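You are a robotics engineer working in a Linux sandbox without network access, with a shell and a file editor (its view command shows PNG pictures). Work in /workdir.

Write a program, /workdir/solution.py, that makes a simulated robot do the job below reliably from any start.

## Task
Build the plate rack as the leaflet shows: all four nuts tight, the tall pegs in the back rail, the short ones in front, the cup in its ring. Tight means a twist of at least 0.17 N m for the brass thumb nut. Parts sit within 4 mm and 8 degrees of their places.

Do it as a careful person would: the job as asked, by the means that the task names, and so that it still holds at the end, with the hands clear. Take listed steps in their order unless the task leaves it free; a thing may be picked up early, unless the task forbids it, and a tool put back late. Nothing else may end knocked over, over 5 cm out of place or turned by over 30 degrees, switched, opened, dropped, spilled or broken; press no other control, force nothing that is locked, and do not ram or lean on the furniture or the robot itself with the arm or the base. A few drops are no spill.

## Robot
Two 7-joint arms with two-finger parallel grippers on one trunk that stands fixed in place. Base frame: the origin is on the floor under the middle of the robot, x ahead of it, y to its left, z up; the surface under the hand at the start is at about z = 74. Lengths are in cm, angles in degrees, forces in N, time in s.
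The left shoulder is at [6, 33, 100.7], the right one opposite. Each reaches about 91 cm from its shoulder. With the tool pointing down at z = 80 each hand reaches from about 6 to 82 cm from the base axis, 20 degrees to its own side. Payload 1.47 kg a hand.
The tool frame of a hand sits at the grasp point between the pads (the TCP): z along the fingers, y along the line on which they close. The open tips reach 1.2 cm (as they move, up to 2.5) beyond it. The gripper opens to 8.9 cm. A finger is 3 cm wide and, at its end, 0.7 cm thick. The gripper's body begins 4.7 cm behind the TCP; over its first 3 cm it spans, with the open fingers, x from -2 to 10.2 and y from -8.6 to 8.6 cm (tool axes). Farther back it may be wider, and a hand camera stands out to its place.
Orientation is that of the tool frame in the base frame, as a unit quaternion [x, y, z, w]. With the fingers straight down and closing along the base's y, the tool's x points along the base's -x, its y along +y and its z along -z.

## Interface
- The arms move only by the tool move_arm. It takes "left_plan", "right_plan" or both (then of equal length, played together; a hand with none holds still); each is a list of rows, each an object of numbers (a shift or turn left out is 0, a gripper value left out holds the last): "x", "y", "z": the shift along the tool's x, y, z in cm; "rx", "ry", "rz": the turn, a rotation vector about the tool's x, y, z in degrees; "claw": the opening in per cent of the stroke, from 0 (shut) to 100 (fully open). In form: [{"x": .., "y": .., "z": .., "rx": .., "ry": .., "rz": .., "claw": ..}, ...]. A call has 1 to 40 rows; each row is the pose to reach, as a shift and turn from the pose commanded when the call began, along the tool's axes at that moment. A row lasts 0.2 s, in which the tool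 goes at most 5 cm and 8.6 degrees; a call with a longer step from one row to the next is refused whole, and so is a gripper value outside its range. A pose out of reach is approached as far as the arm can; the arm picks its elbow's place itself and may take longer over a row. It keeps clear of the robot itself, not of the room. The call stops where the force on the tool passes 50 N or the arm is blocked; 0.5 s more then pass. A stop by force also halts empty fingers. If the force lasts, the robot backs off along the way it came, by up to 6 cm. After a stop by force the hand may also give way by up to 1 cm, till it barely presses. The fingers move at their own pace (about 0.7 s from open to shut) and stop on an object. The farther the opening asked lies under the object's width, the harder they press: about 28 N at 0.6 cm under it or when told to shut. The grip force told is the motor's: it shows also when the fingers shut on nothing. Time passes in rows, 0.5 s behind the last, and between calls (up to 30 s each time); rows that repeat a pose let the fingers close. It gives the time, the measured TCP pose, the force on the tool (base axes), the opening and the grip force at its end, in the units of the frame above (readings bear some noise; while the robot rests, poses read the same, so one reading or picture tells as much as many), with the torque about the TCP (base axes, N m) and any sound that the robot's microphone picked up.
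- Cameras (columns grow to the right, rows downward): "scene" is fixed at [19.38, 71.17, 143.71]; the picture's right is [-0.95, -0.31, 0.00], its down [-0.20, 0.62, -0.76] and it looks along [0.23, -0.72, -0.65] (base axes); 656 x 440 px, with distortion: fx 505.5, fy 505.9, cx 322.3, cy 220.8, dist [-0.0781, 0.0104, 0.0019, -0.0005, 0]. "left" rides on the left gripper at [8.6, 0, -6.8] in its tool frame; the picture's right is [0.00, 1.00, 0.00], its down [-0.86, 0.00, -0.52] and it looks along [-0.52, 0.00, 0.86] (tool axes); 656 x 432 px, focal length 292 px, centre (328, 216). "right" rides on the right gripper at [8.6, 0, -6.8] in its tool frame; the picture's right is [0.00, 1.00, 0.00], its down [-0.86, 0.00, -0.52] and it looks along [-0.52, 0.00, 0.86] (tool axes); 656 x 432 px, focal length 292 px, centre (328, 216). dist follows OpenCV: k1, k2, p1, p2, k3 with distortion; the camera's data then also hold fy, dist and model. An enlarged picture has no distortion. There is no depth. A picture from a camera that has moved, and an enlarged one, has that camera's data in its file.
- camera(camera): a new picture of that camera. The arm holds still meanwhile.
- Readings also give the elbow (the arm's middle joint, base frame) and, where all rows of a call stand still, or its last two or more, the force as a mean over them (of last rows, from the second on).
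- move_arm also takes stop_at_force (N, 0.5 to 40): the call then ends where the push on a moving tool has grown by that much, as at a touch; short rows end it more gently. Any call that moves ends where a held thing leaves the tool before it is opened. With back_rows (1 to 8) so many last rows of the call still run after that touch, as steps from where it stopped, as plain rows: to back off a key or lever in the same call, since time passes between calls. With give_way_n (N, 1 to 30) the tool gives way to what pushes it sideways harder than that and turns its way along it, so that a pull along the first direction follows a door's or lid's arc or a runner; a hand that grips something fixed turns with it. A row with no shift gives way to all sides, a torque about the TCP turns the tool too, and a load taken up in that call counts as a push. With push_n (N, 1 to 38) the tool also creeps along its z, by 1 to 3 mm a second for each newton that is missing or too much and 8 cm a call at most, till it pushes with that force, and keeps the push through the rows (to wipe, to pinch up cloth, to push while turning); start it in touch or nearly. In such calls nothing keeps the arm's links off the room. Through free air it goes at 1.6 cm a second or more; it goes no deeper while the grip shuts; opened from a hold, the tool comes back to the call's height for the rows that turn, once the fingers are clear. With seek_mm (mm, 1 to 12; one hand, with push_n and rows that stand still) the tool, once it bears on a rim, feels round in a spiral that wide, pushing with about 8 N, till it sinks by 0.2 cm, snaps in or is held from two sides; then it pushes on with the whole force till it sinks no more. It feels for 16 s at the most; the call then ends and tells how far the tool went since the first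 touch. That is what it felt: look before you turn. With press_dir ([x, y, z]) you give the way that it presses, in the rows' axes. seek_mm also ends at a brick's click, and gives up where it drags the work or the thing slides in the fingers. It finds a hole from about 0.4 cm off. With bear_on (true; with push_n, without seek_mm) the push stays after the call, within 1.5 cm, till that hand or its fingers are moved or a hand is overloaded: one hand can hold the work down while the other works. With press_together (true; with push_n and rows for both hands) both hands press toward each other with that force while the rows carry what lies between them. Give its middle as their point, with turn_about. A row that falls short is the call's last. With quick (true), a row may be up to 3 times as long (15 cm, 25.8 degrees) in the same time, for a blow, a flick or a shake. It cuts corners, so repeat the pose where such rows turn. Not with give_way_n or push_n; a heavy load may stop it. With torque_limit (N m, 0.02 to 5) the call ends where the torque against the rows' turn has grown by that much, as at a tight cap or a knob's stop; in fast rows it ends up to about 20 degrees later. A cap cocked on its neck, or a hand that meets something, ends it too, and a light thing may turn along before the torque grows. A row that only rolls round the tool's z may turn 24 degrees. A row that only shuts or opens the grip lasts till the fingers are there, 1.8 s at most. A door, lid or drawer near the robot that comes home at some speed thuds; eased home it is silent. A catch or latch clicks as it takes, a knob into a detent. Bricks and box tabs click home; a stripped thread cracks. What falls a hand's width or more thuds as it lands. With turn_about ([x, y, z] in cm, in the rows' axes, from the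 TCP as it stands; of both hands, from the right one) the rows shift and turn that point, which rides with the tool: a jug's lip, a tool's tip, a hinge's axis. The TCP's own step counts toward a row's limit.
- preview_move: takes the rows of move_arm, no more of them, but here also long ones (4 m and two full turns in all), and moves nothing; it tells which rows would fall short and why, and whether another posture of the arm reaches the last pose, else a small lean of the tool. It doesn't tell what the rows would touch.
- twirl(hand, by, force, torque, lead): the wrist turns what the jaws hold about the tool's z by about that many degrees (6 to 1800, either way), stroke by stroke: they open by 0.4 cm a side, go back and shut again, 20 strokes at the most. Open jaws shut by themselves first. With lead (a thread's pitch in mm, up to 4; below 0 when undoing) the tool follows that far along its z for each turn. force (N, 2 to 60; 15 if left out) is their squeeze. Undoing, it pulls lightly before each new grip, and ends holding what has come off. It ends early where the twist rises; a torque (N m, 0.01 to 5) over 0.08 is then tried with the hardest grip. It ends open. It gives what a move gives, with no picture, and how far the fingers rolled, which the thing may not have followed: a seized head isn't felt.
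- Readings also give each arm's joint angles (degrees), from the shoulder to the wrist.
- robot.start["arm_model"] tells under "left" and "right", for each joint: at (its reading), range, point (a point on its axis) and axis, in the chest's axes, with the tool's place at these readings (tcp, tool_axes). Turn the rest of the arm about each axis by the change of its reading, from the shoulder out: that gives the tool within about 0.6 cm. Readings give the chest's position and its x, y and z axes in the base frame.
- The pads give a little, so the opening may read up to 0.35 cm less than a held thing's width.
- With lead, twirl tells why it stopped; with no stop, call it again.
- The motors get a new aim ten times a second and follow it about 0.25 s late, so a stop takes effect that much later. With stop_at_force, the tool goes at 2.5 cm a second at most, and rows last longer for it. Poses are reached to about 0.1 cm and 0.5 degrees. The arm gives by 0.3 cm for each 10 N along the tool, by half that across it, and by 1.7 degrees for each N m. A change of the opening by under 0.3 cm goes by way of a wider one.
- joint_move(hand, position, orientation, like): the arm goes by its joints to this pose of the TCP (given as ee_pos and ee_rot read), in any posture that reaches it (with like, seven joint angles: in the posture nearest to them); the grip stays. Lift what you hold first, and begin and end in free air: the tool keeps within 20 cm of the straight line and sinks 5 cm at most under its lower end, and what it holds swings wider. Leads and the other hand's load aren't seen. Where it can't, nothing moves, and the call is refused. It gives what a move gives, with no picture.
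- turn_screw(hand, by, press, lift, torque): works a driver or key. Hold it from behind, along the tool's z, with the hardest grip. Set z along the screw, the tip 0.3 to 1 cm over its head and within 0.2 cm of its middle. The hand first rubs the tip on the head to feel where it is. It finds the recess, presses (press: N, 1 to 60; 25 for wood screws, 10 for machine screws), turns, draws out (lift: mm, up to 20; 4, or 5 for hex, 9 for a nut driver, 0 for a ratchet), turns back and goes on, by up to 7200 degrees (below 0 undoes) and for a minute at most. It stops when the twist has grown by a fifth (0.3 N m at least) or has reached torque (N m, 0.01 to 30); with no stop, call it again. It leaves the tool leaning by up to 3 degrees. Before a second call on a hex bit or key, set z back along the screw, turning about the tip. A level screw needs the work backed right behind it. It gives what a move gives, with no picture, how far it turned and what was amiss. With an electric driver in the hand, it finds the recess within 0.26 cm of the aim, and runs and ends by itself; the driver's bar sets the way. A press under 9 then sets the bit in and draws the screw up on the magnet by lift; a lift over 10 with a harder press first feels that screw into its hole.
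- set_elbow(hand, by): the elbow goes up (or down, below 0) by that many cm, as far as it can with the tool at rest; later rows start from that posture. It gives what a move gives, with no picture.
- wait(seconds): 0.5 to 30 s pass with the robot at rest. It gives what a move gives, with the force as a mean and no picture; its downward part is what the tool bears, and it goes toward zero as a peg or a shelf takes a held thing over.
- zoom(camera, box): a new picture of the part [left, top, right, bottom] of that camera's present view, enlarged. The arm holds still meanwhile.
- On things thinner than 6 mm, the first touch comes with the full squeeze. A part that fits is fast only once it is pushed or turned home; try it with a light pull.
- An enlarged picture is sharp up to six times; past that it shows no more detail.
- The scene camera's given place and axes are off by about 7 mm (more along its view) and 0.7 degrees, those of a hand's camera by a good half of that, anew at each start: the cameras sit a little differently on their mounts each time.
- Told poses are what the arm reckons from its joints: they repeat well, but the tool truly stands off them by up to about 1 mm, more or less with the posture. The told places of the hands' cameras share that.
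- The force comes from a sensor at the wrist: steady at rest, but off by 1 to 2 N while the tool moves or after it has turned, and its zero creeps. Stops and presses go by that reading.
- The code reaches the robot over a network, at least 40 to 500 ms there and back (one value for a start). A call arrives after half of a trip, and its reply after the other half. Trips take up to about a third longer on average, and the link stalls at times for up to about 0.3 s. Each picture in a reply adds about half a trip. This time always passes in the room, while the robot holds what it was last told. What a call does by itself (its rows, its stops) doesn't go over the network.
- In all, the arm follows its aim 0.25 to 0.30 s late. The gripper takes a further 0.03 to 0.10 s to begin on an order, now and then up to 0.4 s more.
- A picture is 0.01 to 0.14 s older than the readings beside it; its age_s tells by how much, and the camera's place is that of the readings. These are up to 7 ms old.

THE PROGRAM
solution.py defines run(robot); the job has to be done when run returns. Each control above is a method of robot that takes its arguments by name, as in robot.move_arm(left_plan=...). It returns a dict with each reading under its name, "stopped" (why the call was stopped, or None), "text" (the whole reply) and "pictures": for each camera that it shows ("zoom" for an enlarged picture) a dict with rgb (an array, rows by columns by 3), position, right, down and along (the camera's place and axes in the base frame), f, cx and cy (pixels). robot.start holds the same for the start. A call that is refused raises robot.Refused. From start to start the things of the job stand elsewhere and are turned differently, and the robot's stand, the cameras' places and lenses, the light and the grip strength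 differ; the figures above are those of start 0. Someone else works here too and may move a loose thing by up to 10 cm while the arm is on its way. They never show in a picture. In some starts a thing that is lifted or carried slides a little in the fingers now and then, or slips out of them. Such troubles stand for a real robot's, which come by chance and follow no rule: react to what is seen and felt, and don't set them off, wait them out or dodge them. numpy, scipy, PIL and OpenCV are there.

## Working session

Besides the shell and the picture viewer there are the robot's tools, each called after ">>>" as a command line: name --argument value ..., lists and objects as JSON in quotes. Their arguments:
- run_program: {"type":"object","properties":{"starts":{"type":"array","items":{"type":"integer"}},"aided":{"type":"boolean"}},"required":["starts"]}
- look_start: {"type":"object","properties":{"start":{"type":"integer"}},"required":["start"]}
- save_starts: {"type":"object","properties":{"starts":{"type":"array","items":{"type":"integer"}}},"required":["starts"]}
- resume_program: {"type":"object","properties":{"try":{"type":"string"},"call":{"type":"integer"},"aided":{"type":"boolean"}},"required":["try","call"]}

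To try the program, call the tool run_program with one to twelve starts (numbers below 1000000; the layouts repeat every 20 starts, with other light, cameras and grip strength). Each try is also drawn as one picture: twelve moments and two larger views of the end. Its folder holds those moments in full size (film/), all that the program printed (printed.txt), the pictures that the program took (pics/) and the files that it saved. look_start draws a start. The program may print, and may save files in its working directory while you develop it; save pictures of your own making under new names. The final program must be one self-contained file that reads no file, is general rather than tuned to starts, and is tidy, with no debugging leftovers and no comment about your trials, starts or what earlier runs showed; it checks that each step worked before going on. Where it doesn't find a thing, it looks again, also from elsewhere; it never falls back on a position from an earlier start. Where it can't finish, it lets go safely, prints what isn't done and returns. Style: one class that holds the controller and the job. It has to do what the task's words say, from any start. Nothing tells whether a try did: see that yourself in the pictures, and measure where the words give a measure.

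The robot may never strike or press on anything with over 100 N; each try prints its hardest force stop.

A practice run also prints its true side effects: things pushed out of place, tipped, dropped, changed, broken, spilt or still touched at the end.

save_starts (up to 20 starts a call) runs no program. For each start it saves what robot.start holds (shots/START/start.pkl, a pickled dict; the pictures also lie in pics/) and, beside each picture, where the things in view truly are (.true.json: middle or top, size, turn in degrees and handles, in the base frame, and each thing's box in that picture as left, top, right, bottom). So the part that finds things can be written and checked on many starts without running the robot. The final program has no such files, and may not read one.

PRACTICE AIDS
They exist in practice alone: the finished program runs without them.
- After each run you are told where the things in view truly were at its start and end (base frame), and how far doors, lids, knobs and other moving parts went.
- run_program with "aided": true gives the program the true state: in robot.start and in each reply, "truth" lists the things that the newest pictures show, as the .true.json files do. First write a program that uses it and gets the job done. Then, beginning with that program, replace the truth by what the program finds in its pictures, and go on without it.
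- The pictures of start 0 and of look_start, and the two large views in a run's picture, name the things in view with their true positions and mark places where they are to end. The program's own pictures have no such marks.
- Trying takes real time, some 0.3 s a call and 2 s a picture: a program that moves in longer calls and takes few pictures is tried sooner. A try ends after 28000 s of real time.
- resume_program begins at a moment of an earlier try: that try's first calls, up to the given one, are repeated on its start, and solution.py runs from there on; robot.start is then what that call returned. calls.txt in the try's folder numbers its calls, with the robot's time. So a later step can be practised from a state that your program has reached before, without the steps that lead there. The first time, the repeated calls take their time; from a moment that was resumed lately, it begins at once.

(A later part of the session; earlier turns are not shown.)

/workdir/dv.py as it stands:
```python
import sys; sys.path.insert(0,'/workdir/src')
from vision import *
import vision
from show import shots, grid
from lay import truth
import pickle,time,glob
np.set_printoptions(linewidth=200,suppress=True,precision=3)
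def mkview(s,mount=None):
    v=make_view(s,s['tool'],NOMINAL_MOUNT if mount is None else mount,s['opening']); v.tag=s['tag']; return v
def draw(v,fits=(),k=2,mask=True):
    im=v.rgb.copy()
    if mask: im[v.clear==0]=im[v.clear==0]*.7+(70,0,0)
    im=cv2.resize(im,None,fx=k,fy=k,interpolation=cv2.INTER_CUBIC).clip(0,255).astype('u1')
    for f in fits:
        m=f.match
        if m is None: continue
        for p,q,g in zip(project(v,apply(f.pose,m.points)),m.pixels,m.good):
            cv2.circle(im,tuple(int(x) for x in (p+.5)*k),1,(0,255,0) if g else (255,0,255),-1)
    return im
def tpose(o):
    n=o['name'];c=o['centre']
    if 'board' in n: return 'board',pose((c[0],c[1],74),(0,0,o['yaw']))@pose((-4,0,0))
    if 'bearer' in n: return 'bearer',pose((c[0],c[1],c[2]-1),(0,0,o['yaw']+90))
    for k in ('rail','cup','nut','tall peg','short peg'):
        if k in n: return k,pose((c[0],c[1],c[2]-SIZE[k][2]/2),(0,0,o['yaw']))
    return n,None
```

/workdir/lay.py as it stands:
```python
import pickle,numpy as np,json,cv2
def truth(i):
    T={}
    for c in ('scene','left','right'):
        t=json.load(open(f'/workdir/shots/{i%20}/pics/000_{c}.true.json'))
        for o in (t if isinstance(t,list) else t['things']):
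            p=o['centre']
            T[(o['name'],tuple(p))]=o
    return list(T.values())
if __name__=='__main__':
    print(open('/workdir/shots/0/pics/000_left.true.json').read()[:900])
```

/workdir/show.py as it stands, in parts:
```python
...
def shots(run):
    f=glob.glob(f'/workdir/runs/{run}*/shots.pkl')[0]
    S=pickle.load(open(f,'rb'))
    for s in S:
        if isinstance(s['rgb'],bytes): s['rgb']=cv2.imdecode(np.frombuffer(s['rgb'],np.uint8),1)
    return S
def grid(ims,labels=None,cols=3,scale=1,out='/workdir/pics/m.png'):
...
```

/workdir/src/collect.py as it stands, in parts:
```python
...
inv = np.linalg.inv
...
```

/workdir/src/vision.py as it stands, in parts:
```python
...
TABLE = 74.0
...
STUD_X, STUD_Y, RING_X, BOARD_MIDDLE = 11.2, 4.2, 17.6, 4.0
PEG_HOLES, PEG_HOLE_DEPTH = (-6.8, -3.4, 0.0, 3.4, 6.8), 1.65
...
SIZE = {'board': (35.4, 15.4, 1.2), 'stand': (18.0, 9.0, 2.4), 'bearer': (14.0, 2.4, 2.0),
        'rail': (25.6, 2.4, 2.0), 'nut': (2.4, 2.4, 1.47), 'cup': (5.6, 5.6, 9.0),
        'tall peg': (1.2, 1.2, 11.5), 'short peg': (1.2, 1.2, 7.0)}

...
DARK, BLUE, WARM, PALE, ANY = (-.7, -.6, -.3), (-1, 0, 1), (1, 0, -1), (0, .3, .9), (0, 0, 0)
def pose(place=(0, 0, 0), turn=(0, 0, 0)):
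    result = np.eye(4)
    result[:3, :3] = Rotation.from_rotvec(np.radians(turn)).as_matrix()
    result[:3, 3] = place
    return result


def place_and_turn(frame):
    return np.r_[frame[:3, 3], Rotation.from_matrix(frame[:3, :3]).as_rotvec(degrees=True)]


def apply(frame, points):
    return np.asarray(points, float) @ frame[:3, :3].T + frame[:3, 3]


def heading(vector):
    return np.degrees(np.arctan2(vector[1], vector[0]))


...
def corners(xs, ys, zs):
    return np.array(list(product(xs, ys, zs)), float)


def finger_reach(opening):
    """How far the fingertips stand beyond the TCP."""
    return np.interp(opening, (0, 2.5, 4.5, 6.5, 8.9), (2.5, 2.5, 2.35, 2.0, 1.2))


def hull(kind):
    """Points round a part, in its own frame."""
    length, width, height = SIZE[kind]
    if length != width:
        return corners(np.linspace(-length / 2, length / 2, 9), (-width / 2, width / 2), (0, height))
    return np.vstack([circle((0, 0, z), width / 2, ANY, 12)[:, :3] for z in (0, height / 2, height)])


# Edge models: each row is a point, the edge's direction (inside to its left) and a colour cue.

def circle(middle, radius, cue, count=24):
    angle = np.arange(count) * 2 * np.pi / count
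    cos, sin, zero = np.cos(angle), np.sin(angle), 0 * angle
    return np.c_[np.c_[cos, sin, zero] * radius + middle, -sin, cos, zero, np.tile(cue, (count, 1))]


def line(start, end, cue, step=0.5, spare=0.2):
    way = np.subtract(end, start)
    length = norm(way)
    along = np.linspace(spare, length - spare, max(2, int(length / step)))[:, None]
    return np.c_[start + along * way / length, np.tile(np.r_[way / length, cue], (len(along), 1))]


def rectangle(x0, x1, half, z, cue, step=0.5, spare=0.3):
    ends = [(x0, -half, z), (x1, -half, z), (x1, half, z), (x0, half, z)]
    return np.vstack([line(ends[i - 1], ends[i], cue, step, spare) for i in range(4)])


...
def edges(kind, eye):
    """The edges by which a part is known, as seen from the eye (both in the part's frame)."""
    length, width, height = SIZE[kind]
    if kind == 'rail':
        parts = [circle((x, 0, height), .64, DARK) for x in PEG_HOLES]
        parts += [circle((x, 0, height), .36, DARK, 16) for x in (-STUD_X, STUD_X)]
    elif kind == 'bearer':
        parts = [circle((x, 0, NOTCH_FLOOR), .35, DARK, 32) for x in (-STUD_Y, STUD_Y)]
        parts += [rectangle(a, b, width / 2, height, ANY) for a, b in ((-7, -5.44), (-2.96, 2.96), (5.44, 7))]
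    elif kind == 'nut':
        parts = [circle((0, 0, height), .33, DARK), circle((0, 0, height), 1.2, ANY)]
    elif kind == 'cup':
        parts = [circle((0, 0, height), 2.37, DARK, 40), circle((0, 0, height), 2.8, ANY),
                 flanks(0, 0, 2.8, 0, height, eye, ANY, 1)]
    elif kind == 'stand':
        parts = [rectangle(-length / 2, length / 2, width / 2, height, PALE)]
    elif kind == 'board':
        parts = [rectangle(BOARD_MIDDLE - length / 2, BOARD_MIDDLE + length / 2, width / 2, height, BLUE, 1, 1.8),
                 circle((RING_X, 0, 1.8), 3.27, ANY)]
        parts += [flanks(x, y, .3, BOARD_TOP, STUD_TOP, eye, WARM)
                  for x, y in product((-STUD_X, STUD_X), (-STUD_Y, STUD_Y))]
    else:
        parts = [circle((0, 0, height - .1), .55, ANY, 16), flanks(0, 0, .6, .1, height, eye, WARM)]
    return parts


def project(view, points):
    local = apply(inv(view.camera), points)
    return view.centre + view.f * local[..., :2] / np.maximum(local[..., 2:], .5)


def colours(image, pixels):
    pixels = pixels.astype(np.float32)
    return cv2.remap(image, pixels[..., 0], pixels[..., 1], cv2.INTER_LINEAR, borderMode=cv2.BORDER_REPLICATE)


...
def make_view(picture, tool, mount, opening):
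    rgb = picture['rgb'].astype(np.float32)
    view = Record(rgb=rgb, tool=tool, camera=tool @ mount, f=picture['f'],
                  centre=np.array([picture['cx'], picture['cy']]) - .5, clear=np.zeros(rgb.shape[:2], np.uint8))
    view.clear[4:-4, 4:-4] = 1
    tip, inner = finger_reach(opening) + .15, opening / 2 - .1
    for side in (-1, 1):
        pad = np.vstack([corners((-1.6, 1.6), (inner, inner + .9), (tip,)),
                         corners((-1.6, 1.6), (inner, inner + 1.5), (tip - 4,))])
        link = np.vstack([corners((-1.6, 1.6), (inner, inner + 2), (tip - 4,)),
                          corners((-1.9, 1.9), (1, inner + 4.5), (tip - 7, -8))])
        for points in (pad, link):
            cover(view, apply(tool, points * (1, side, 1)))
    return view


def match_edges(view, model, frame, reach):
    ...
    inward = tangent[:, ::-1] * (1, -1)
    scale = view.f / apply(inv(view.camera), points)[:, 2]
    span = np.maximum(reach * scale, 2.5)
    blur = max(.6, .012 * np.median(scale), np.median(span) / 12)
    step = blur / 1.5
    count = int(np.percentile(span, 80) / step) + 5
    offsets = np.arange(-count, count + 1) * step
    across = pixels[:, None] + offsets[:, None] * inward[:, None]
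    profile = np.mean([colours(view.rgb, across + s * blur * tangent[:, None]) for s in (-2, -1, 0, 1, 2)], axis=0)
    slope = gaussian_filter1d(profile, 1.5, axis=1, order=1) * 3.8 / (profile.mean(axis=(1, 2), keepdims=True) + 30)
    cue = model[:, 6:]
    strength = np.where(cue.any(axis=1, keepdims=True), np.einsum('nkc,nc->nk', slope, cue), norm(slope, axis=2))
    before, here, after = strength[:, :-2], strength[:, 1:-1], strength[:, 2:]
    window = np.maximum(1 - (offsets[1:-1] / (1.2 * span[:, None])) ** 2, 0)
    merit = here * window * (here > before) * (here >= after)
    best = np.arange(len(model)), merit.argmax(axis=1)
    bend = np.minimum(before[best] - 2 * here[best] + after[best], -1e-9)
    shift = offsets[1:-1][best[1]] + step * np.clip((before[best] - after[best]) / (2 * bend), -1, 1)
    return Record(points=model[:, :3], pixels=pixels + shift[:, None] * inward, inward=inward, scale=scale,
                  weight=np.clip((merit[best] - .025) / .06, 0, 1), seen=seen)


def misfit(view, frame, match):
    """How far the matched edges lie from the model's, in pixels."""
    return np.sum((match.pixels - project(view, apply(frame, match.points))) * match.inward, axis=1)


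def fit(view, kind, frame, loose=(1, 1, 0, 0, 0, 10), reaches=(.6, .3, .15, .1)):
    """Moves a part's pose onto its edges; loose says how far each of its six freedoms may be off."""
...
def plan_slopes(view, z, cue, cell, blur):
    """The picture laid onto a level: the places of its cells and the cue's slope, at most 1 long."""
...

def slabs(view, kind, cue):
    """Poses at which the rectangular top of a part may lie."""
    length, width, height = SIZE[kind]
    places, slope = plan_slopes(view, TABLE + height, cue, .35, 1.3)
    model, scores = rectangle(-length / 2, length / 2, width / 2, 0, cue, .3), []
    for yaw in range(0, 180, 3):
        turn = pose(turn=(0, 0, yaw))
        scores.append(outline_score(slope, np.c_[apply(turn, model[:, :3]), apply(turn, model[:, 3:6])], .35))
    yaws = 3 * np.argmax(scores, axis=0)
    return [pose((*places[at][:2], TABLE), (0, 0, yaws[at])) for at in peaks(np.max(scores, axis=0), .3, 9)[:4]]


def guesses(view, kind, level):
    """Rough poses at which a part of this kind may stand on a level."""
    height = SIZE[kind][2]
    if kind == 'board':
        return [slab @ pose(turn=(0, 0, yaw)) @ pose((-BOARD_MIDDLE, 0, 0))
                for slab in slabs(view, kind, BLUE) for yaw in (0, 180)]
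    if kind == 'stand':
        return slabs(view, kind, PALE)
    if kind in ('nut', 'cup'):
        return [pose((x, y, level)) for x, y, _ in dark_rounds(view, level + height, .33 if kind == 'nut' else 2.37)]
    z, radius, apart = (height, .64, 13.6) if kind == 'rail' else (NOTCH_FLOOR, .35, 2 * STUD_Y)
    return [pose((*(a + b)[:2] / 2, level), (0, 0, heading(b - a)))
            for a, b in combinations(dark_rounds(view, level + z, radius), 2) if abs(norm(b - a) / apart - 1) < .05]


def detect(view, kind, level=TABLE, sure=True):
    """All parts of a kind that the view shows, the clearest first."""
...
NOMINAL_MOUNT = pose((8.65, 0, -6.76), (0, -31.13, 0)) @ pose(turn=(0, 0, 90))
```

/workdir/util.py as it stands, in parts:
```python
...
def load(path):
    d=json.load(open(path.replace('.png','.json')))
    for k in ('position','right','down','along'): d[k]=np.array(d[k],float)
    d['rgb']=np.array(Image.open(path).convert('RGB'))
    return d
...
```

View /workdir/pics/m.png

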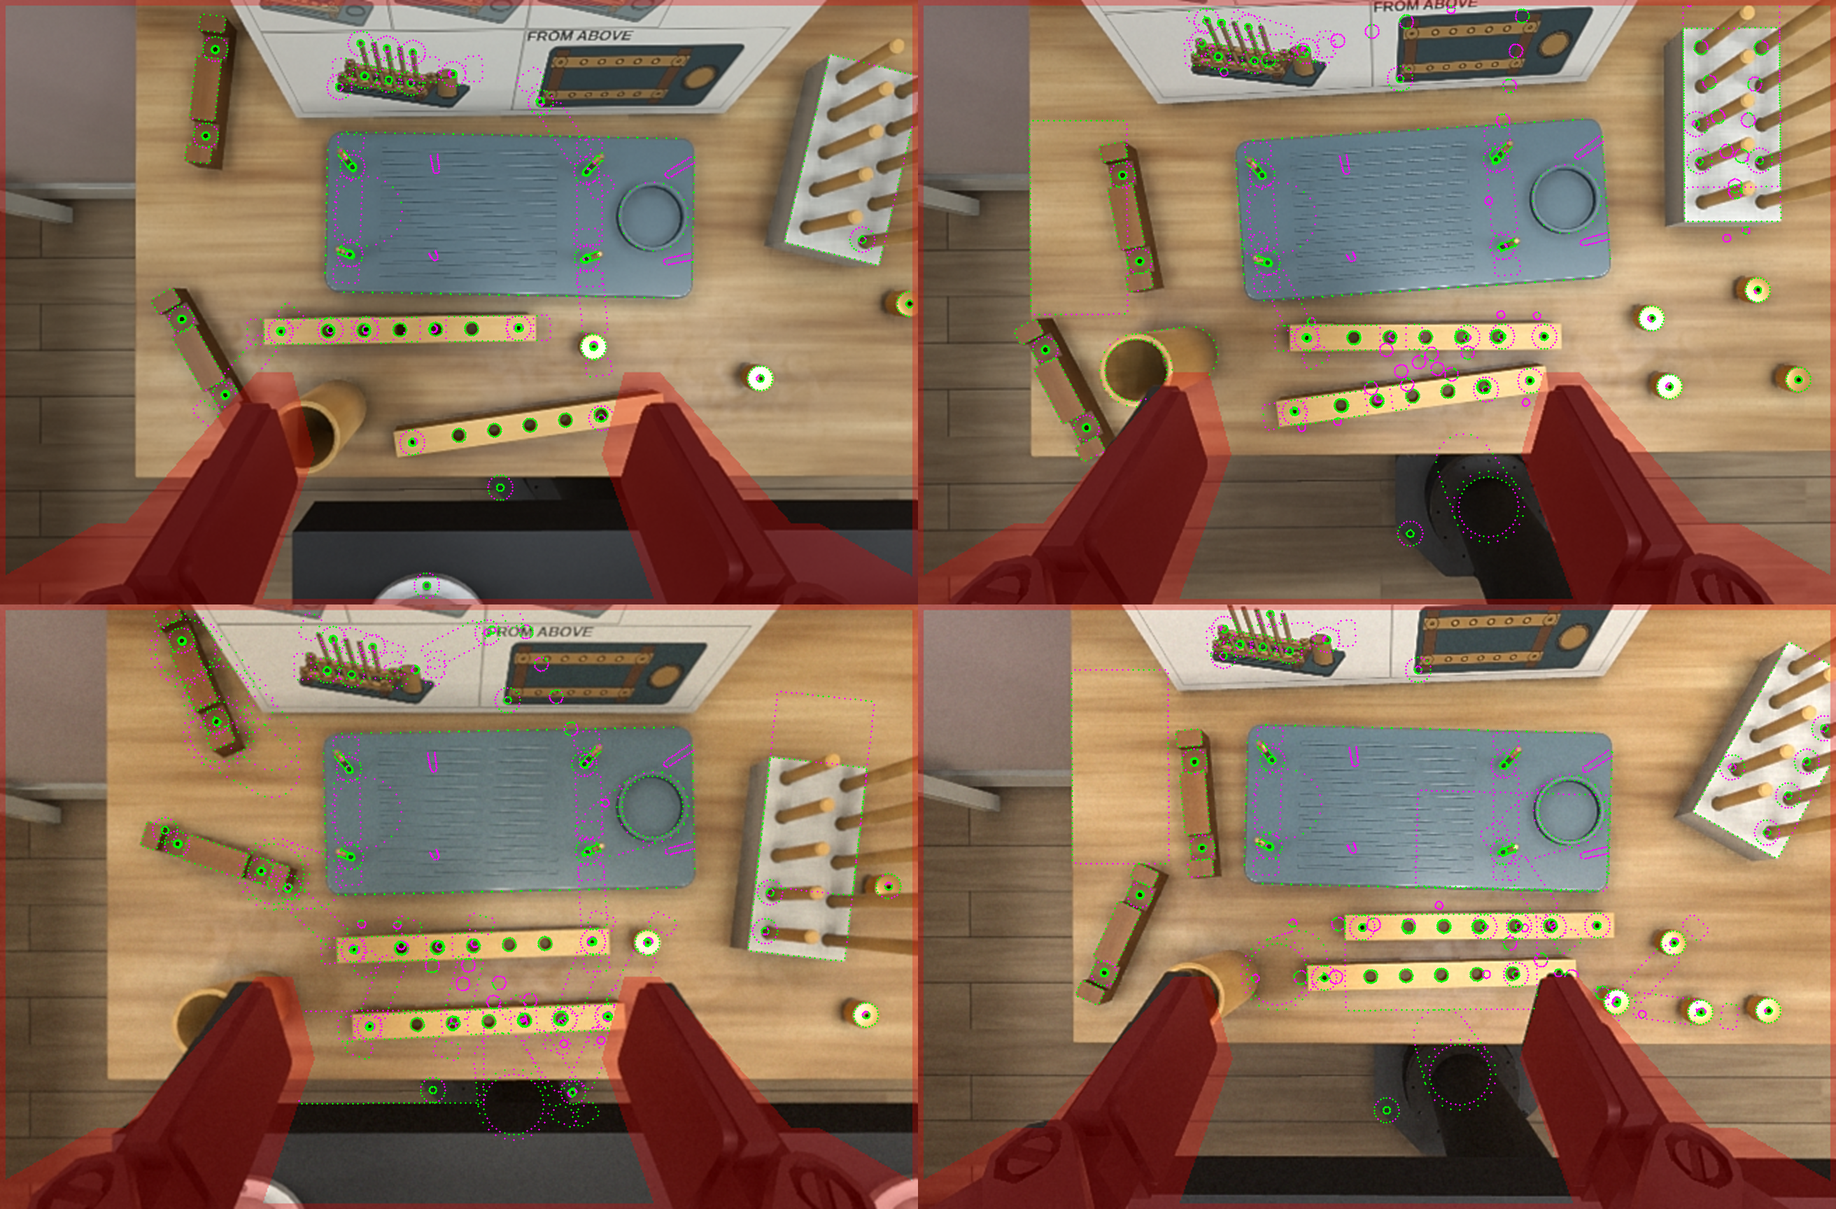

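```bash
cd /workdir && python3 - <<'E'
s=open('src/vision.py').read()
s=s.replace("""    profile = np.mean([colours(view.rgb, across + s * blur * tangent[:, None]) for s in (-2, -1, 0, 1, 2)], axis=0)
    slope = gaussian_filter1d(profile, 1.5, axis=1, order=1) * 3.8 / (profile.mean(axis=(1, 2), keepdims=True) + 30)
""","""    lanes = np.array([colours(view.rgb, across + s * blur * tangent[:, None]) for s in (-2, -1, 0, 1, 2)])
    lanes *= 3.8 / (lanes.mean(axis=(0, 2, 3), keepdims=True) + 30)
    slope = gaussian_filter1d(lanes.mean(axis=0), 1.5, axis=1, order=1)
    slope_along = gaussian_filter1d(lanes[3:].sum(axis=0) - lanes[:2].sum(axis=0), 1.5, axis=1) / 9
""")
s=s.replace("""    return Record(points=model[:, :3], pixels=pixels + shift[:, None] * inward, inward=inward, scale=scale,
                  weight=np.clip((merit[best] - .025) / .06, 0, 1), seen=seen)""","""    parallel = abs(np.sum(slope[best] * slope_along[best], axis=1)) < .45 * np.sum(slope[best] ** 2, axis=1)
    return Record(points=model[:, :3], pixels=pixels + shift[:, None] * inward, inward=inward, scale=scale,
                  weight=np.clip((merit[best] - .025) / .06, 0, 1) * np.where(parallel, 1, .15), seen=seen)""")
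s=s.replace("tip, inner = finger_reach(opening) + .15, opening / 2 - .1","tip, inner = finger_reach(opening), opening / 2 - .15")
s+='''

def refine_mount(mount, sightings, rails):
    """Solves for a camera's mount and the rails' poses from (view, rail number, matched edges)."""
    def unpack(values):
        return (mount @ pose(values[:3], values[3:6]),
                [rail @ pose((x, y, 0), (0, 0, yaw)) for rail, (x, y, yaw) in zip(rails, values[6:].reshape(-1, 3))])

    def errors(values):
        trial_mount, trial_rails = unpack(values)
        result = []
        for view, number, match in sightings:
            view.camera = view.tool @ trial_mount
            result.append((misfit(view, trial_rails[number], match) / match.scale)[match.good])
        return np.concatenate(result + [values[:6] * .1])

    solution = least_squares(errors, np.zeros(6 + 3 * len(rails)), loss='soft_l1', f_scale=.05)
    return (*unpack(solution.x), solution.fun[:-6].std())
'''
open('src/vision.py','w').write(s)
E
cat >> dv.py <<'E'
def calib(st,tags=('ov0','cal','rail')):
    S=shots(f'008_start{st}'); rails=[f.pose for f in detect(mkview(S[0]),'rail',sure=False)[:2]]
    rails=[pose((*r[:2,3],74),(0,0,heading(r[:,0]))) for r in rails]; m=NOMINAL_MOUNT
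    for loose in ((1,1,1,0,1,3),(1,1,0,0,0,3)):
        sg=[]
        for s in S:
            if s['tag'] in tags:
                v=mkview(s,m)
                for i,r in enumerate(rails):
                    f=fit(v,'rail',r,loose,(.9,.6,.3,.15,.1))
                    if f.share>.6: sg.append((v,i,f.match))
        m,rails,e=refine_mount(m,sg,rails)
    return S,m,rails,e,len(sg)
E
python3 - <<'E'
from dv import *
C={}
for st in (21,22,23,27,28,29):
    S,m,rails,e,n=calib(st); C[st]=m
    print(st,n,place_and_turn(inv(NOMINAL_MOUNT)@m).round(2),round(e,3), place_and_turn(inv(m)@calib(st,('ov0','cal'))[1]).round(2))
pickle.dump(C,open('cal008.pkl','wb'))
E
cat > e1.py <<'E'
from dv import *
from collections import defaultdict
C=pickle.load(open('cal008.pkl','rb'))
G=defaultdict(list);SP=defaultdict(list);SH=defaultdict(list)
for st,m in C.items():
    S=shots(f'008_start{st}');V=[mkview(s,m) for s in S]
    T={}
    for o in truth(st)+[o for s in S for o in (s['truth'] or [])]:
        k,p=tpose(o)
        if p is not None: T[k,tuple(o['centre'])]=k,p
    T=list(T.values())
    pg=[p for k,p in T if 'peg' in k]
    if len(pg)==10: T.append(('stand',pose((*np.mean([p[:2,3] for p in pg],0),74),(0,0,heading(pg[0][:,0])+90))))
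    for k,p in T:
        if k=='nut': p[2,3]=74
        if 'peg' in k: p[2,3]=74.4
        P=[]
        for v in V:
            f=fit(v,k,p)
            if f.seen>.6:
                SH[k].append(f.share)
                if f.share>.6:
                    P.append(place_and_turn(inv(p)@f.pose)[[0,1,5]])
                    gs=edges(k,apply(inv(f.pose),v.camera[:3,3])); g=np.concatenate([[i]*len(x) for i,x in enumerate(gs)])
                    if len(g)!=len(f.match.seen): continue
                    g=g[f.match.seen]; r=misfit(v,f.pose,f.match)/f.match.scale
                    for i in set(g): G[k,int(i)]+=list(r[(g==i)&(f.match.weight>.3)])
        if len(P)>2: SP[k].append(np.r_[np.mean(P,0),np.std(P,0),abs(P-np.mean(P,0)).max(0)])
for k in SP: a=np.array(SP[k]);print(k,'bias',np.sqrt((a[:,:3]**2).mean(0)),'sd',a[:,3:6].mean(0),'max',a[:,6:].max(0),'share',np.percentile(SH[k],[2,10,50]).round(2))
print({k:(round(float(np.median(v)),3),round(float(np.std(v)),3)) for k,v in sorted(G.items())})
E
python3 e1.py
```

```text
21 12 [-0.02 -0.32  0.52  0.2   0.14  0.14] 0.026 [-0.01 -0.02  0.01 -0.03  0.01  0.08]
22 12 [ 0.24  0.09  0.45  0.33  0.1  -0.14] 0.023 [-0.02 -0.02 -0.   -0.03  0.02  0.1 ]
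23 12 [-0.35  0.12 -0.4   0.93  0.43  0.29] 0.051 [ 0.07  0.02  0.02  0.03 -0.12 -0.19]
27 12 [ 0.07  0.29  0.56  0.1   0.19 -0.3 ] 0.026 [-0.01 -0.01 -0.   -0.01  0.01  0.02]
28 12 [-0.06 -0.03 -0.06  0.14 -0.03  0.1 ] 0.03 [-0.02  0.01 -0.01  0.02  0.03  0.05]
29 12 [ 0.32  0.37 -0.13 -0.08 -0.4  -0.05] 0.031 [ 0.06 -0.05 -0.   -0.11 -0.11 -0.19]
board bias [0.05  0.055 0.549] sd [0.042 0.042 0.074] max [0.108 0.107 0.476] share [0.7  0.79 0.89]
bearer bias [0.111 0.061 0.309] sd [0.042 0.042 0.078] max [0.161 0.109 0.397] share [0.79 0.88 0.97]
rail bias [0.05  0.042 0.481] sd [0.053 0.053 0.21 ] max [0.175 0.266 0.942] share [0.76 0.9  1.  ]
short peg bias [0.066 0.069 0.001] sd [0.072 0.06  0.002] max [0.253 0.297 0.005] share [0.38 0.53 0.65]
cup bias [0.071 0.086 0.291] sd [0.044 0.065 0.467] max [0.11  0.16  4.284] share [0.9  0.91 0.96]
tall peg bias [0.162 0.149 0.001] sd [0.093 0.266 0.002] max [0.145 0.544 0.005] share [0.16 0.23 0.67]
{('bearer', 0): (0.05, 0.032), ('bearer', 1): (0.041, 0.028), ('bearer', 2): (-0.007, 0.03), ('bearer', 3): (-0.008, 0.02), ('bearer', 4): (-0.007, 0.026), ('board', 0): (-0.008, 0.042), ('board', 1): (-0.001, 0.075), ('board', 2): (0.041, 0.037), ('board', 3): (0.038, 0.04), ('board', 4): (0.053, 0.044), ('board', 5): (0.042, 0.043), ('cup', 0): (-0.007, 0.016), ('cup', 1): (-0.01, 0.037), ('cup', 2): (0.005, 0.053), ('rail', 0): (0.038, 0.029), ('rail', 1): (0.035, 0.027), ('rail', 2): (0.034, 0.026), ('rail', 3): (0.033, 0.027), ('rail', 4): (0.035, 0.031), ('rail', 5): (0.051, 0.044), ('rail', 6): (0.05, 0.047), ('short peg', 0): (-0.021, 0.054), ('short peg', 1): (0.017, 0.037), ('stand', 0): (-0.005, 0.066), ('tall peg', 0): (-0.003, 0.059), ('tall peg', 1): (0.004, 0.026)}
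```

```bash
cd /workdir && cat > e2.py <<'E'
from dv import *
from collections import defaultdict
C=pickle.load(open('cal008.pkl','rb'))
for gamma in (1,2.2):
  for st,m in C.items():
    S=shots(f'008_start{st}');V=[mkview(s,m) for s in S]; R=[]
    for v in V:
        v.rgb=(v.rgb/255)**gamma*255*(1 if gamma==1 else 2.5)
        for o in truth(st):
            k,p=tpose(o)
            if k!='rail':continue
            f=fit(v,k,p,(1,1,.5,0,.5,5))
            if f.seen>.4 and f.share>.7:
                r=misfit(v,f.pose,f.match); big=abs(f.match.points[:,0])<9
                R+=[(s,x,b) for s,x,b,g in zip(f.match.scale,r,big,f.match.weight) if g>.5]
    R=np.array(R)
    print(gamma,st,[np.polyfit(*R[R[:,2]==b,:2].T,1).round(3) for b in (1,0)],np.percentile(R[:,0],[5,95]).round())
E
python3 e2.py; python3 - <<'E'
from show import *
S=shots('003');print([(i,s['tag'],round(s['f']/292,1)) for i,s in enumerate(S) if s['f']>300])
grid([S[i]['rgb'] for i in (7,12,13,19,33,36)],None,3,.9)
E
```

```text
1 21 [array([-0.005,  0.469]), array([-0.009,  0.67 ])] [ 8. 17.]
1 22 [array([0.005, 0.327]), array([-0.007,  0.63 ])] [ 8. 16.]
1 23 [array([-0.005,  0.5  ]), array([-0.01 ,  0.736])] [ 7. 16.]
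1 27 [array([-0.002,  0.532]), array([-0.011,  0.857])] [ 8. 17.]
1 28 [array([-0.003,  0.603]), array([-0.003,  0.908])] [ 7. 16.]
1 29 [array([-0.003,  0.42 ]), array([-0.015,  0.737])] [ 7. 15.]
2.2 21 [array([-0.007,  0.23 ]), array([-0.009,  0.411])] [ 8. 17.]
2.2 22 [array([0.001, 0.137]), array([-0.005,  0.357])] [ 8. 16.]
2.2 23 [array([-0.003,  0.213]), array([-0.011,  0.459])] [ 7. 16.]
2.2 27 [array([0.   , 0.197]), array([-0.01 ,  0.476])] [ 8. 17.]
2.2 28 [array([-0.004,  0.248]), array([-0.011,  0.524])] [ 7. 16.]
2.2 29 [array([-0.008,  0.27 ]), array([-0.009,  0.421])] [ 7. 15.]
[(7, 'stud', 5.0), (8, 'stud', 5.0), (10, 'ring', 3.0), (12, 'railhole', 5.0), (13, 'railend', 5.0), (17, 'bearer', 2.5), (18, 'bearer', 6.0), (19, 'cup', 2.0), (21, 'bearer', 3.0), (22, 'cup', 3.0), (33, 'pegs', 2.0), (34, 'pegs', 6.0), (36, 'nut', 6.0), (38, 'nut', 5.0)]
```

View /workdir/pics/m.png

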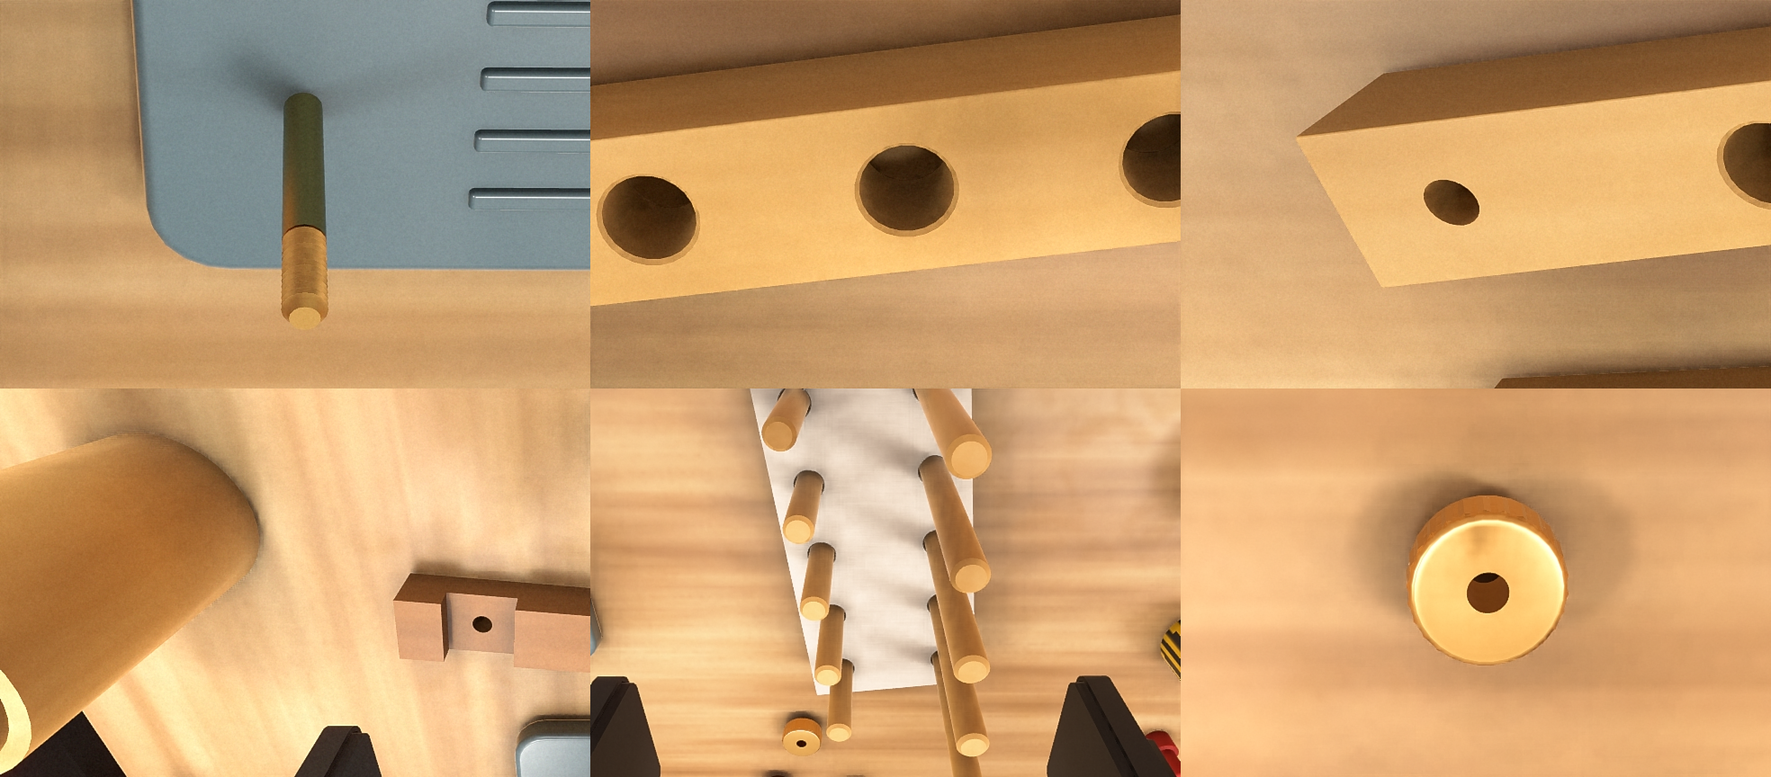

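```bash
cd /workdir && python3 - <<'E'
s=open('src/vision.py').read()
s=s.replace("""    parallel = abs(""","""    shift += np.clip(slope[best].mean(axis=1), -.7, .7)  # light bleeds over an edge's dark side
    parallel = abs(""")
s=s.replace("parts = [circle((x, 0, height), .64, DARK) for x in PEG_HOLES]","parts = [circle((x, 0, height - .05), .64, DARK) for x in PEG_HOLES]")
s=s.replace("circle((x, 0, height), .36, DARK, 16)","circle((x, 0, height), .35, DARK, 16)")
s=s.replace("circle((0, 0, height), 1.2, ANY)]","circle((0, 0, height - .05), 1.15, ANY, 32)]")
s=s.replace("""    elif kind == 'board':
        parts = [rect""","""    elif kind == 'leaflet':
        up = np.array([0, LEAFLET_LEAN, 1]) * 12
        left, right = np.array([[-length / 2, 0, 0], [length / 2, 0, 0]])
        parts = [line(left + up, left, PALE), line(left, right, PALE), line(right, right + up, PALE)]
    elif kind == 'board':
        parts = [rect""")
s=s.replace("'short peg': (1.2, 1.2, 7.0)}","'short peg': (1.2, 1.2, 7.0), 'leaflet': (43.0, 11.0, 29.5)}\nLEAFLET_LEAN = 0.268")
s=s.replace('''def slabs(view, kind, cue):
    """Poses at which the rectangular top of a part may lie."""
    length, width, height = SIZE[kind]
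    places, slope = plan_slopes(view, TABLE + height, cue, .35, 1.3)
    model, scores = rectangle(-length / 2, length / 2, width / 2, 0, cue, .3), []
    for yaw in range(0, 180, 3):
''','''def outlines(view, model, yaws):
    """Poses on the table at which a large level outline may lie."""
    places, slope = plan_slopes(view, TABLE + model[0, 2], model[0, 6:], .35, 1.3)
    scores = []
    for yaw in yaws:
''').replace("""    yaws = 3 * np.argmax(scores, axis=0)
    return [pose((*places[at][:2], TABLE), (0, 0, yaws[at]))""","""    best = np.take(yaws, np.argmax(scores, axis=0))
    return [pose((*places[at][:2], TABLE), (0, 0, best[at]))""")
s=s.replace("""    height = SIZE[kind][2]
    if kind == 'board':
        return [slab @ pose(turn=(0, 0, yaw)) @ pose((-BOARD_MIDDLE, 0, 0))
                for slab in slabs(view, kind, BLUE) for yaw in (0, 180)]
    if kind == 'stand':
        return slabs(view, kind, PALE)
""","""    length, width, height = SIZE[kind]
    if kind == 'leaflet':
        foot = line((-length / 2, 0, 0), (length / 2, 0, 0), PALE, .3)
        return [frame @ pose((x, 0, 0)) for frame in outlines(view, foot, range(-120, -58, 2)) for x in range(-4, 5)]
    if kind in ('board', 'stand'):
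        top = rectangle(-length / 2, length / 2, width / 2, height, BLUE if kind == 'board' else PALE, .3)
        origin = pose((-BOARD_MIDDLE if kind == 'board' else 0, 0, 0))
        return [frame @ pose(turn=(0, 0, yaw)) @ origin
                for frame in outlines(view, top, range(0, 180, 3)) for yaw in (0, 180)]
""")
open('src/vision.py','w').write(s)
E
python3 e1.py | tail -1; cat > e3.py <<'E'
from dv import *
from collections import defaultdict
C=pickle.load(open('cal008.pkl','rb'))
R=defaultdict(list)
def face(kind):
    if kind=='nut': return circle((0,0,1.47),.75,ANY)[:,:3]
    if kind=='cup': return circle((0,0,9),2.6,ANY)[:,:3]
    if kind=='stand': return corners(range(-8,9),(-1,0,1),(2.4,))
    return corners((-2,-1.5,1.5,2),(-.7,0,.7),(2,))
for st,m in C.items():
    S=shots(f'008_start{st}');V=[mkview(s,m) for s in S]
    print(st,[(place_and_turn(f.pose)[[0,1,5]].round(1).tolist(),round(float(f.share),2)) for f in detect(V[0],'leaflet')[:2]])
    for kind in ('nut','bearer','cup','stand','rail'):
        D=[(f,v) for v in V for f in detect(v,kind)]
        for f,v in D:
            n=sum(norm(f.pose[:2,3]-g.pose[:2,3])<.5 and g.share>.78 for g,_ in D)
            c=colours(v.rgb,project(v,apply(f.pose,face(kind)))[None])[0]; lo=np.percentile(c[:,0],10); c=np.median(c,0)
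            ref=np.percentile(v.rgb[::4,::4,0],70)
            R[kind].append((n>=2,f.share,f.seen,lo/ref,c[1]/c[0],c[2]/c[0],st,V.index(v) if 0 else [id(x) for x in V].index(id(v)),*f.pose[:2,3]))
for k,a in R.items():
    a=np.array(a);t=a[a[:,0]>0];f=a[a[:,0]==0];f=f[np.argsort(-f[:,1])]
    print(k,len(t),'true pct',np.percentile(t[:,1:6],[0,5,50,100],axis=0).round(2).tolist());print(f[:4,1:].round(2))
E
python3 e3.py
```

```text
{('bearer', 0): (0.003, 0.029), ('bearer', 1): (0.001, 0.021), ('bearer', 2): (0.001, 0.034), ('bearer', 3): (0.0, 0.019), ('bearer', 4): (0.001, 0.03), ('board', 0): (-0.01, 0.046), ('board', 1): (0.011, 0.062), ('board', 2): (0.026, 0.029), ('board', 3): (0.025, 0.034), ('board', 4): (0.024, 0.033), ('board', 5): (0.022, 0.033), ('cup', 0): (-0.038, 0.021), ('cup', 1): (0.002, 0.037), ('cup', 2): (0.003, 0.051), ('rail', 0): (-0.002, 0.023), ('rail', 1): (-0.005, 0.02), ('rail', 2): (-0.005, 0.018), ('rail', 3): (-0.005, 0.019), ('rail', 4): (-0.004, 0.027), ('rail', 5): (-0.004, 0.035), ('rail', 6): (-0.006, 0.036), ('short peg', 0): (-0.019, 0.054), ('short peg', 1): (0.011, 0.03), ('stand', 0): (-0.011, 0.048), ('tall peg', 0): (-0.004, 0.058), ('tall peg', 1): (0.001, 0.024)}
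21 [([57.4, 24.4, -89.6], 0.83), ([57.5, 20.6, -89.5], 0.64)]
22 [([72.5, 27.8, -87.0], 0.87), ([72.3, 31.7, -87.0], 0.67)]
23 [([58.0, 19.9, -90.5], 0.85), ([58.0, 21.9, -90.5], 0.69)]
27 [([57.8, 10.5, -89.8], 0.83), ([57.8, 12.1, -89.8], 0.69)]
28 [([68.2, 20.6, -89.1], 0.99), ([68.2, 18.8, -89.1], 0.65)]
29 [([67.7, 19.7, -88.3], 0.88), ([67.7, 21.9, -88.3], 0.71)]
nut 140 true pct [[0.79, 0.54, 0.25, 0.68, 0.32], [0.89, 0.8, 0.9, 0.75, 0.39], [1.0, 1.0, 1.33, 0.91, 0.59], [1.0, 1.0, 1.99, 1.01, 1.0]]
[[ 0.75  0.79  0.5   0.68  0.43 28.   13.   59.86 50.24]
 [ 0.74  0.77  0.72  0.66  0.38 23.    1.   48.15 40.77]
 [ 0.74  0.77  0.7   0.69  0.45 29.   13.   39.13 47.58]
 [ 0.73  1.    0.69  0.67  0.43 23.    2.   45.2  49.34]]
bearer 50 true pct [[0.87, 0.81, 0.72, 0.64, 0.35], [0.93, 0.91, 0.74, 0.65, 0.36], [0.97, 1.0, 0.85, 0.69, 0.44], [1.0, 1.0, 1.0, 0.77, 0.61]]
[[ 0.66  1.    1.52  0.8   0.49 28.    9.   43.21 24.03]
 [ 0.66  0.75  1.21  0.81  0.52 22.   14.   48.31 16.31]
 [ 0.66  0.89  1.58  0.79  0.48 27.    5.   34.72 18.32]
 [ 0.65  0.89  1.48  0.81  0.53 22.    6.   41.78 31.73]]
cup 28 true pct [[0.87, 0.63, 0.16, 0.74, 0.4], [0.89, 0.67, 0.24, 0.76, 0.43], [0.96, 1.0, 1.14, 0.79, 0.48], [1.0, 1.0, 1.33, 0.83, 0.54]]
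[[ 0.67  1.    0.49  1.14  1.14 27.    0.   46.35 -2.65]
 [ 0.67  1.    0.39  1.15  1.17 27.    1.   46.35 -2.61]
 [ 0.66  1.    0.47  1.2   1.31 22.    0.   59.59 13.11]
 [ 0.63  1.    0.52  1.14  1.12 23.    0.   42.92  6.24]]
stand 10 true pct [[0.59, 0.69, 0.81, 0.93, 0.84], [0.62, 0.7, 0.82, 0.94, 0.84], [0.68, 0.96, 0.91, 0.95, 0.86], [0.89, 1.0, 1.16, 1.0, 0.97]]
[[  0.86   0.9    0.86   0.96   0.91  21.     0.    51.98  -7.28]
 [  0.86   0.77   0.89   0.94   0.88  29.     0.    59.92 -16.95]
 [  0.81   0.65   1.08   1.     0.96  21.    13.    51.42  -6.92]
 [  0.78   0.75   0.81   0.95   0.89  29.    18.    57.89 -15.34]]
rail 99 true pct [[0.93, 0.55, 0.13, 0.75, 0.4], [0.98, 0.71, 1.05, 0.76, 0.43], [1.0, 1.0, 1.38, 0.81, 0.5], [1.0, 1.0, 1.74, 0.9, 0.62]]
[[ 0.58  0.89  1.15  0.77  0.47 27.   13.   28.01  2.63]
 [ 0.58  0.89  1.19  0.77  0.46 27.   15.   35.11  4.13]
 [ 0.57  0.89  1.36  0.8   0.52 27.    2.   34.69 17.56]
 [ 0.56  0.89  1.16  0.82  0.51 21.   13.   28.16 16.43]]
```

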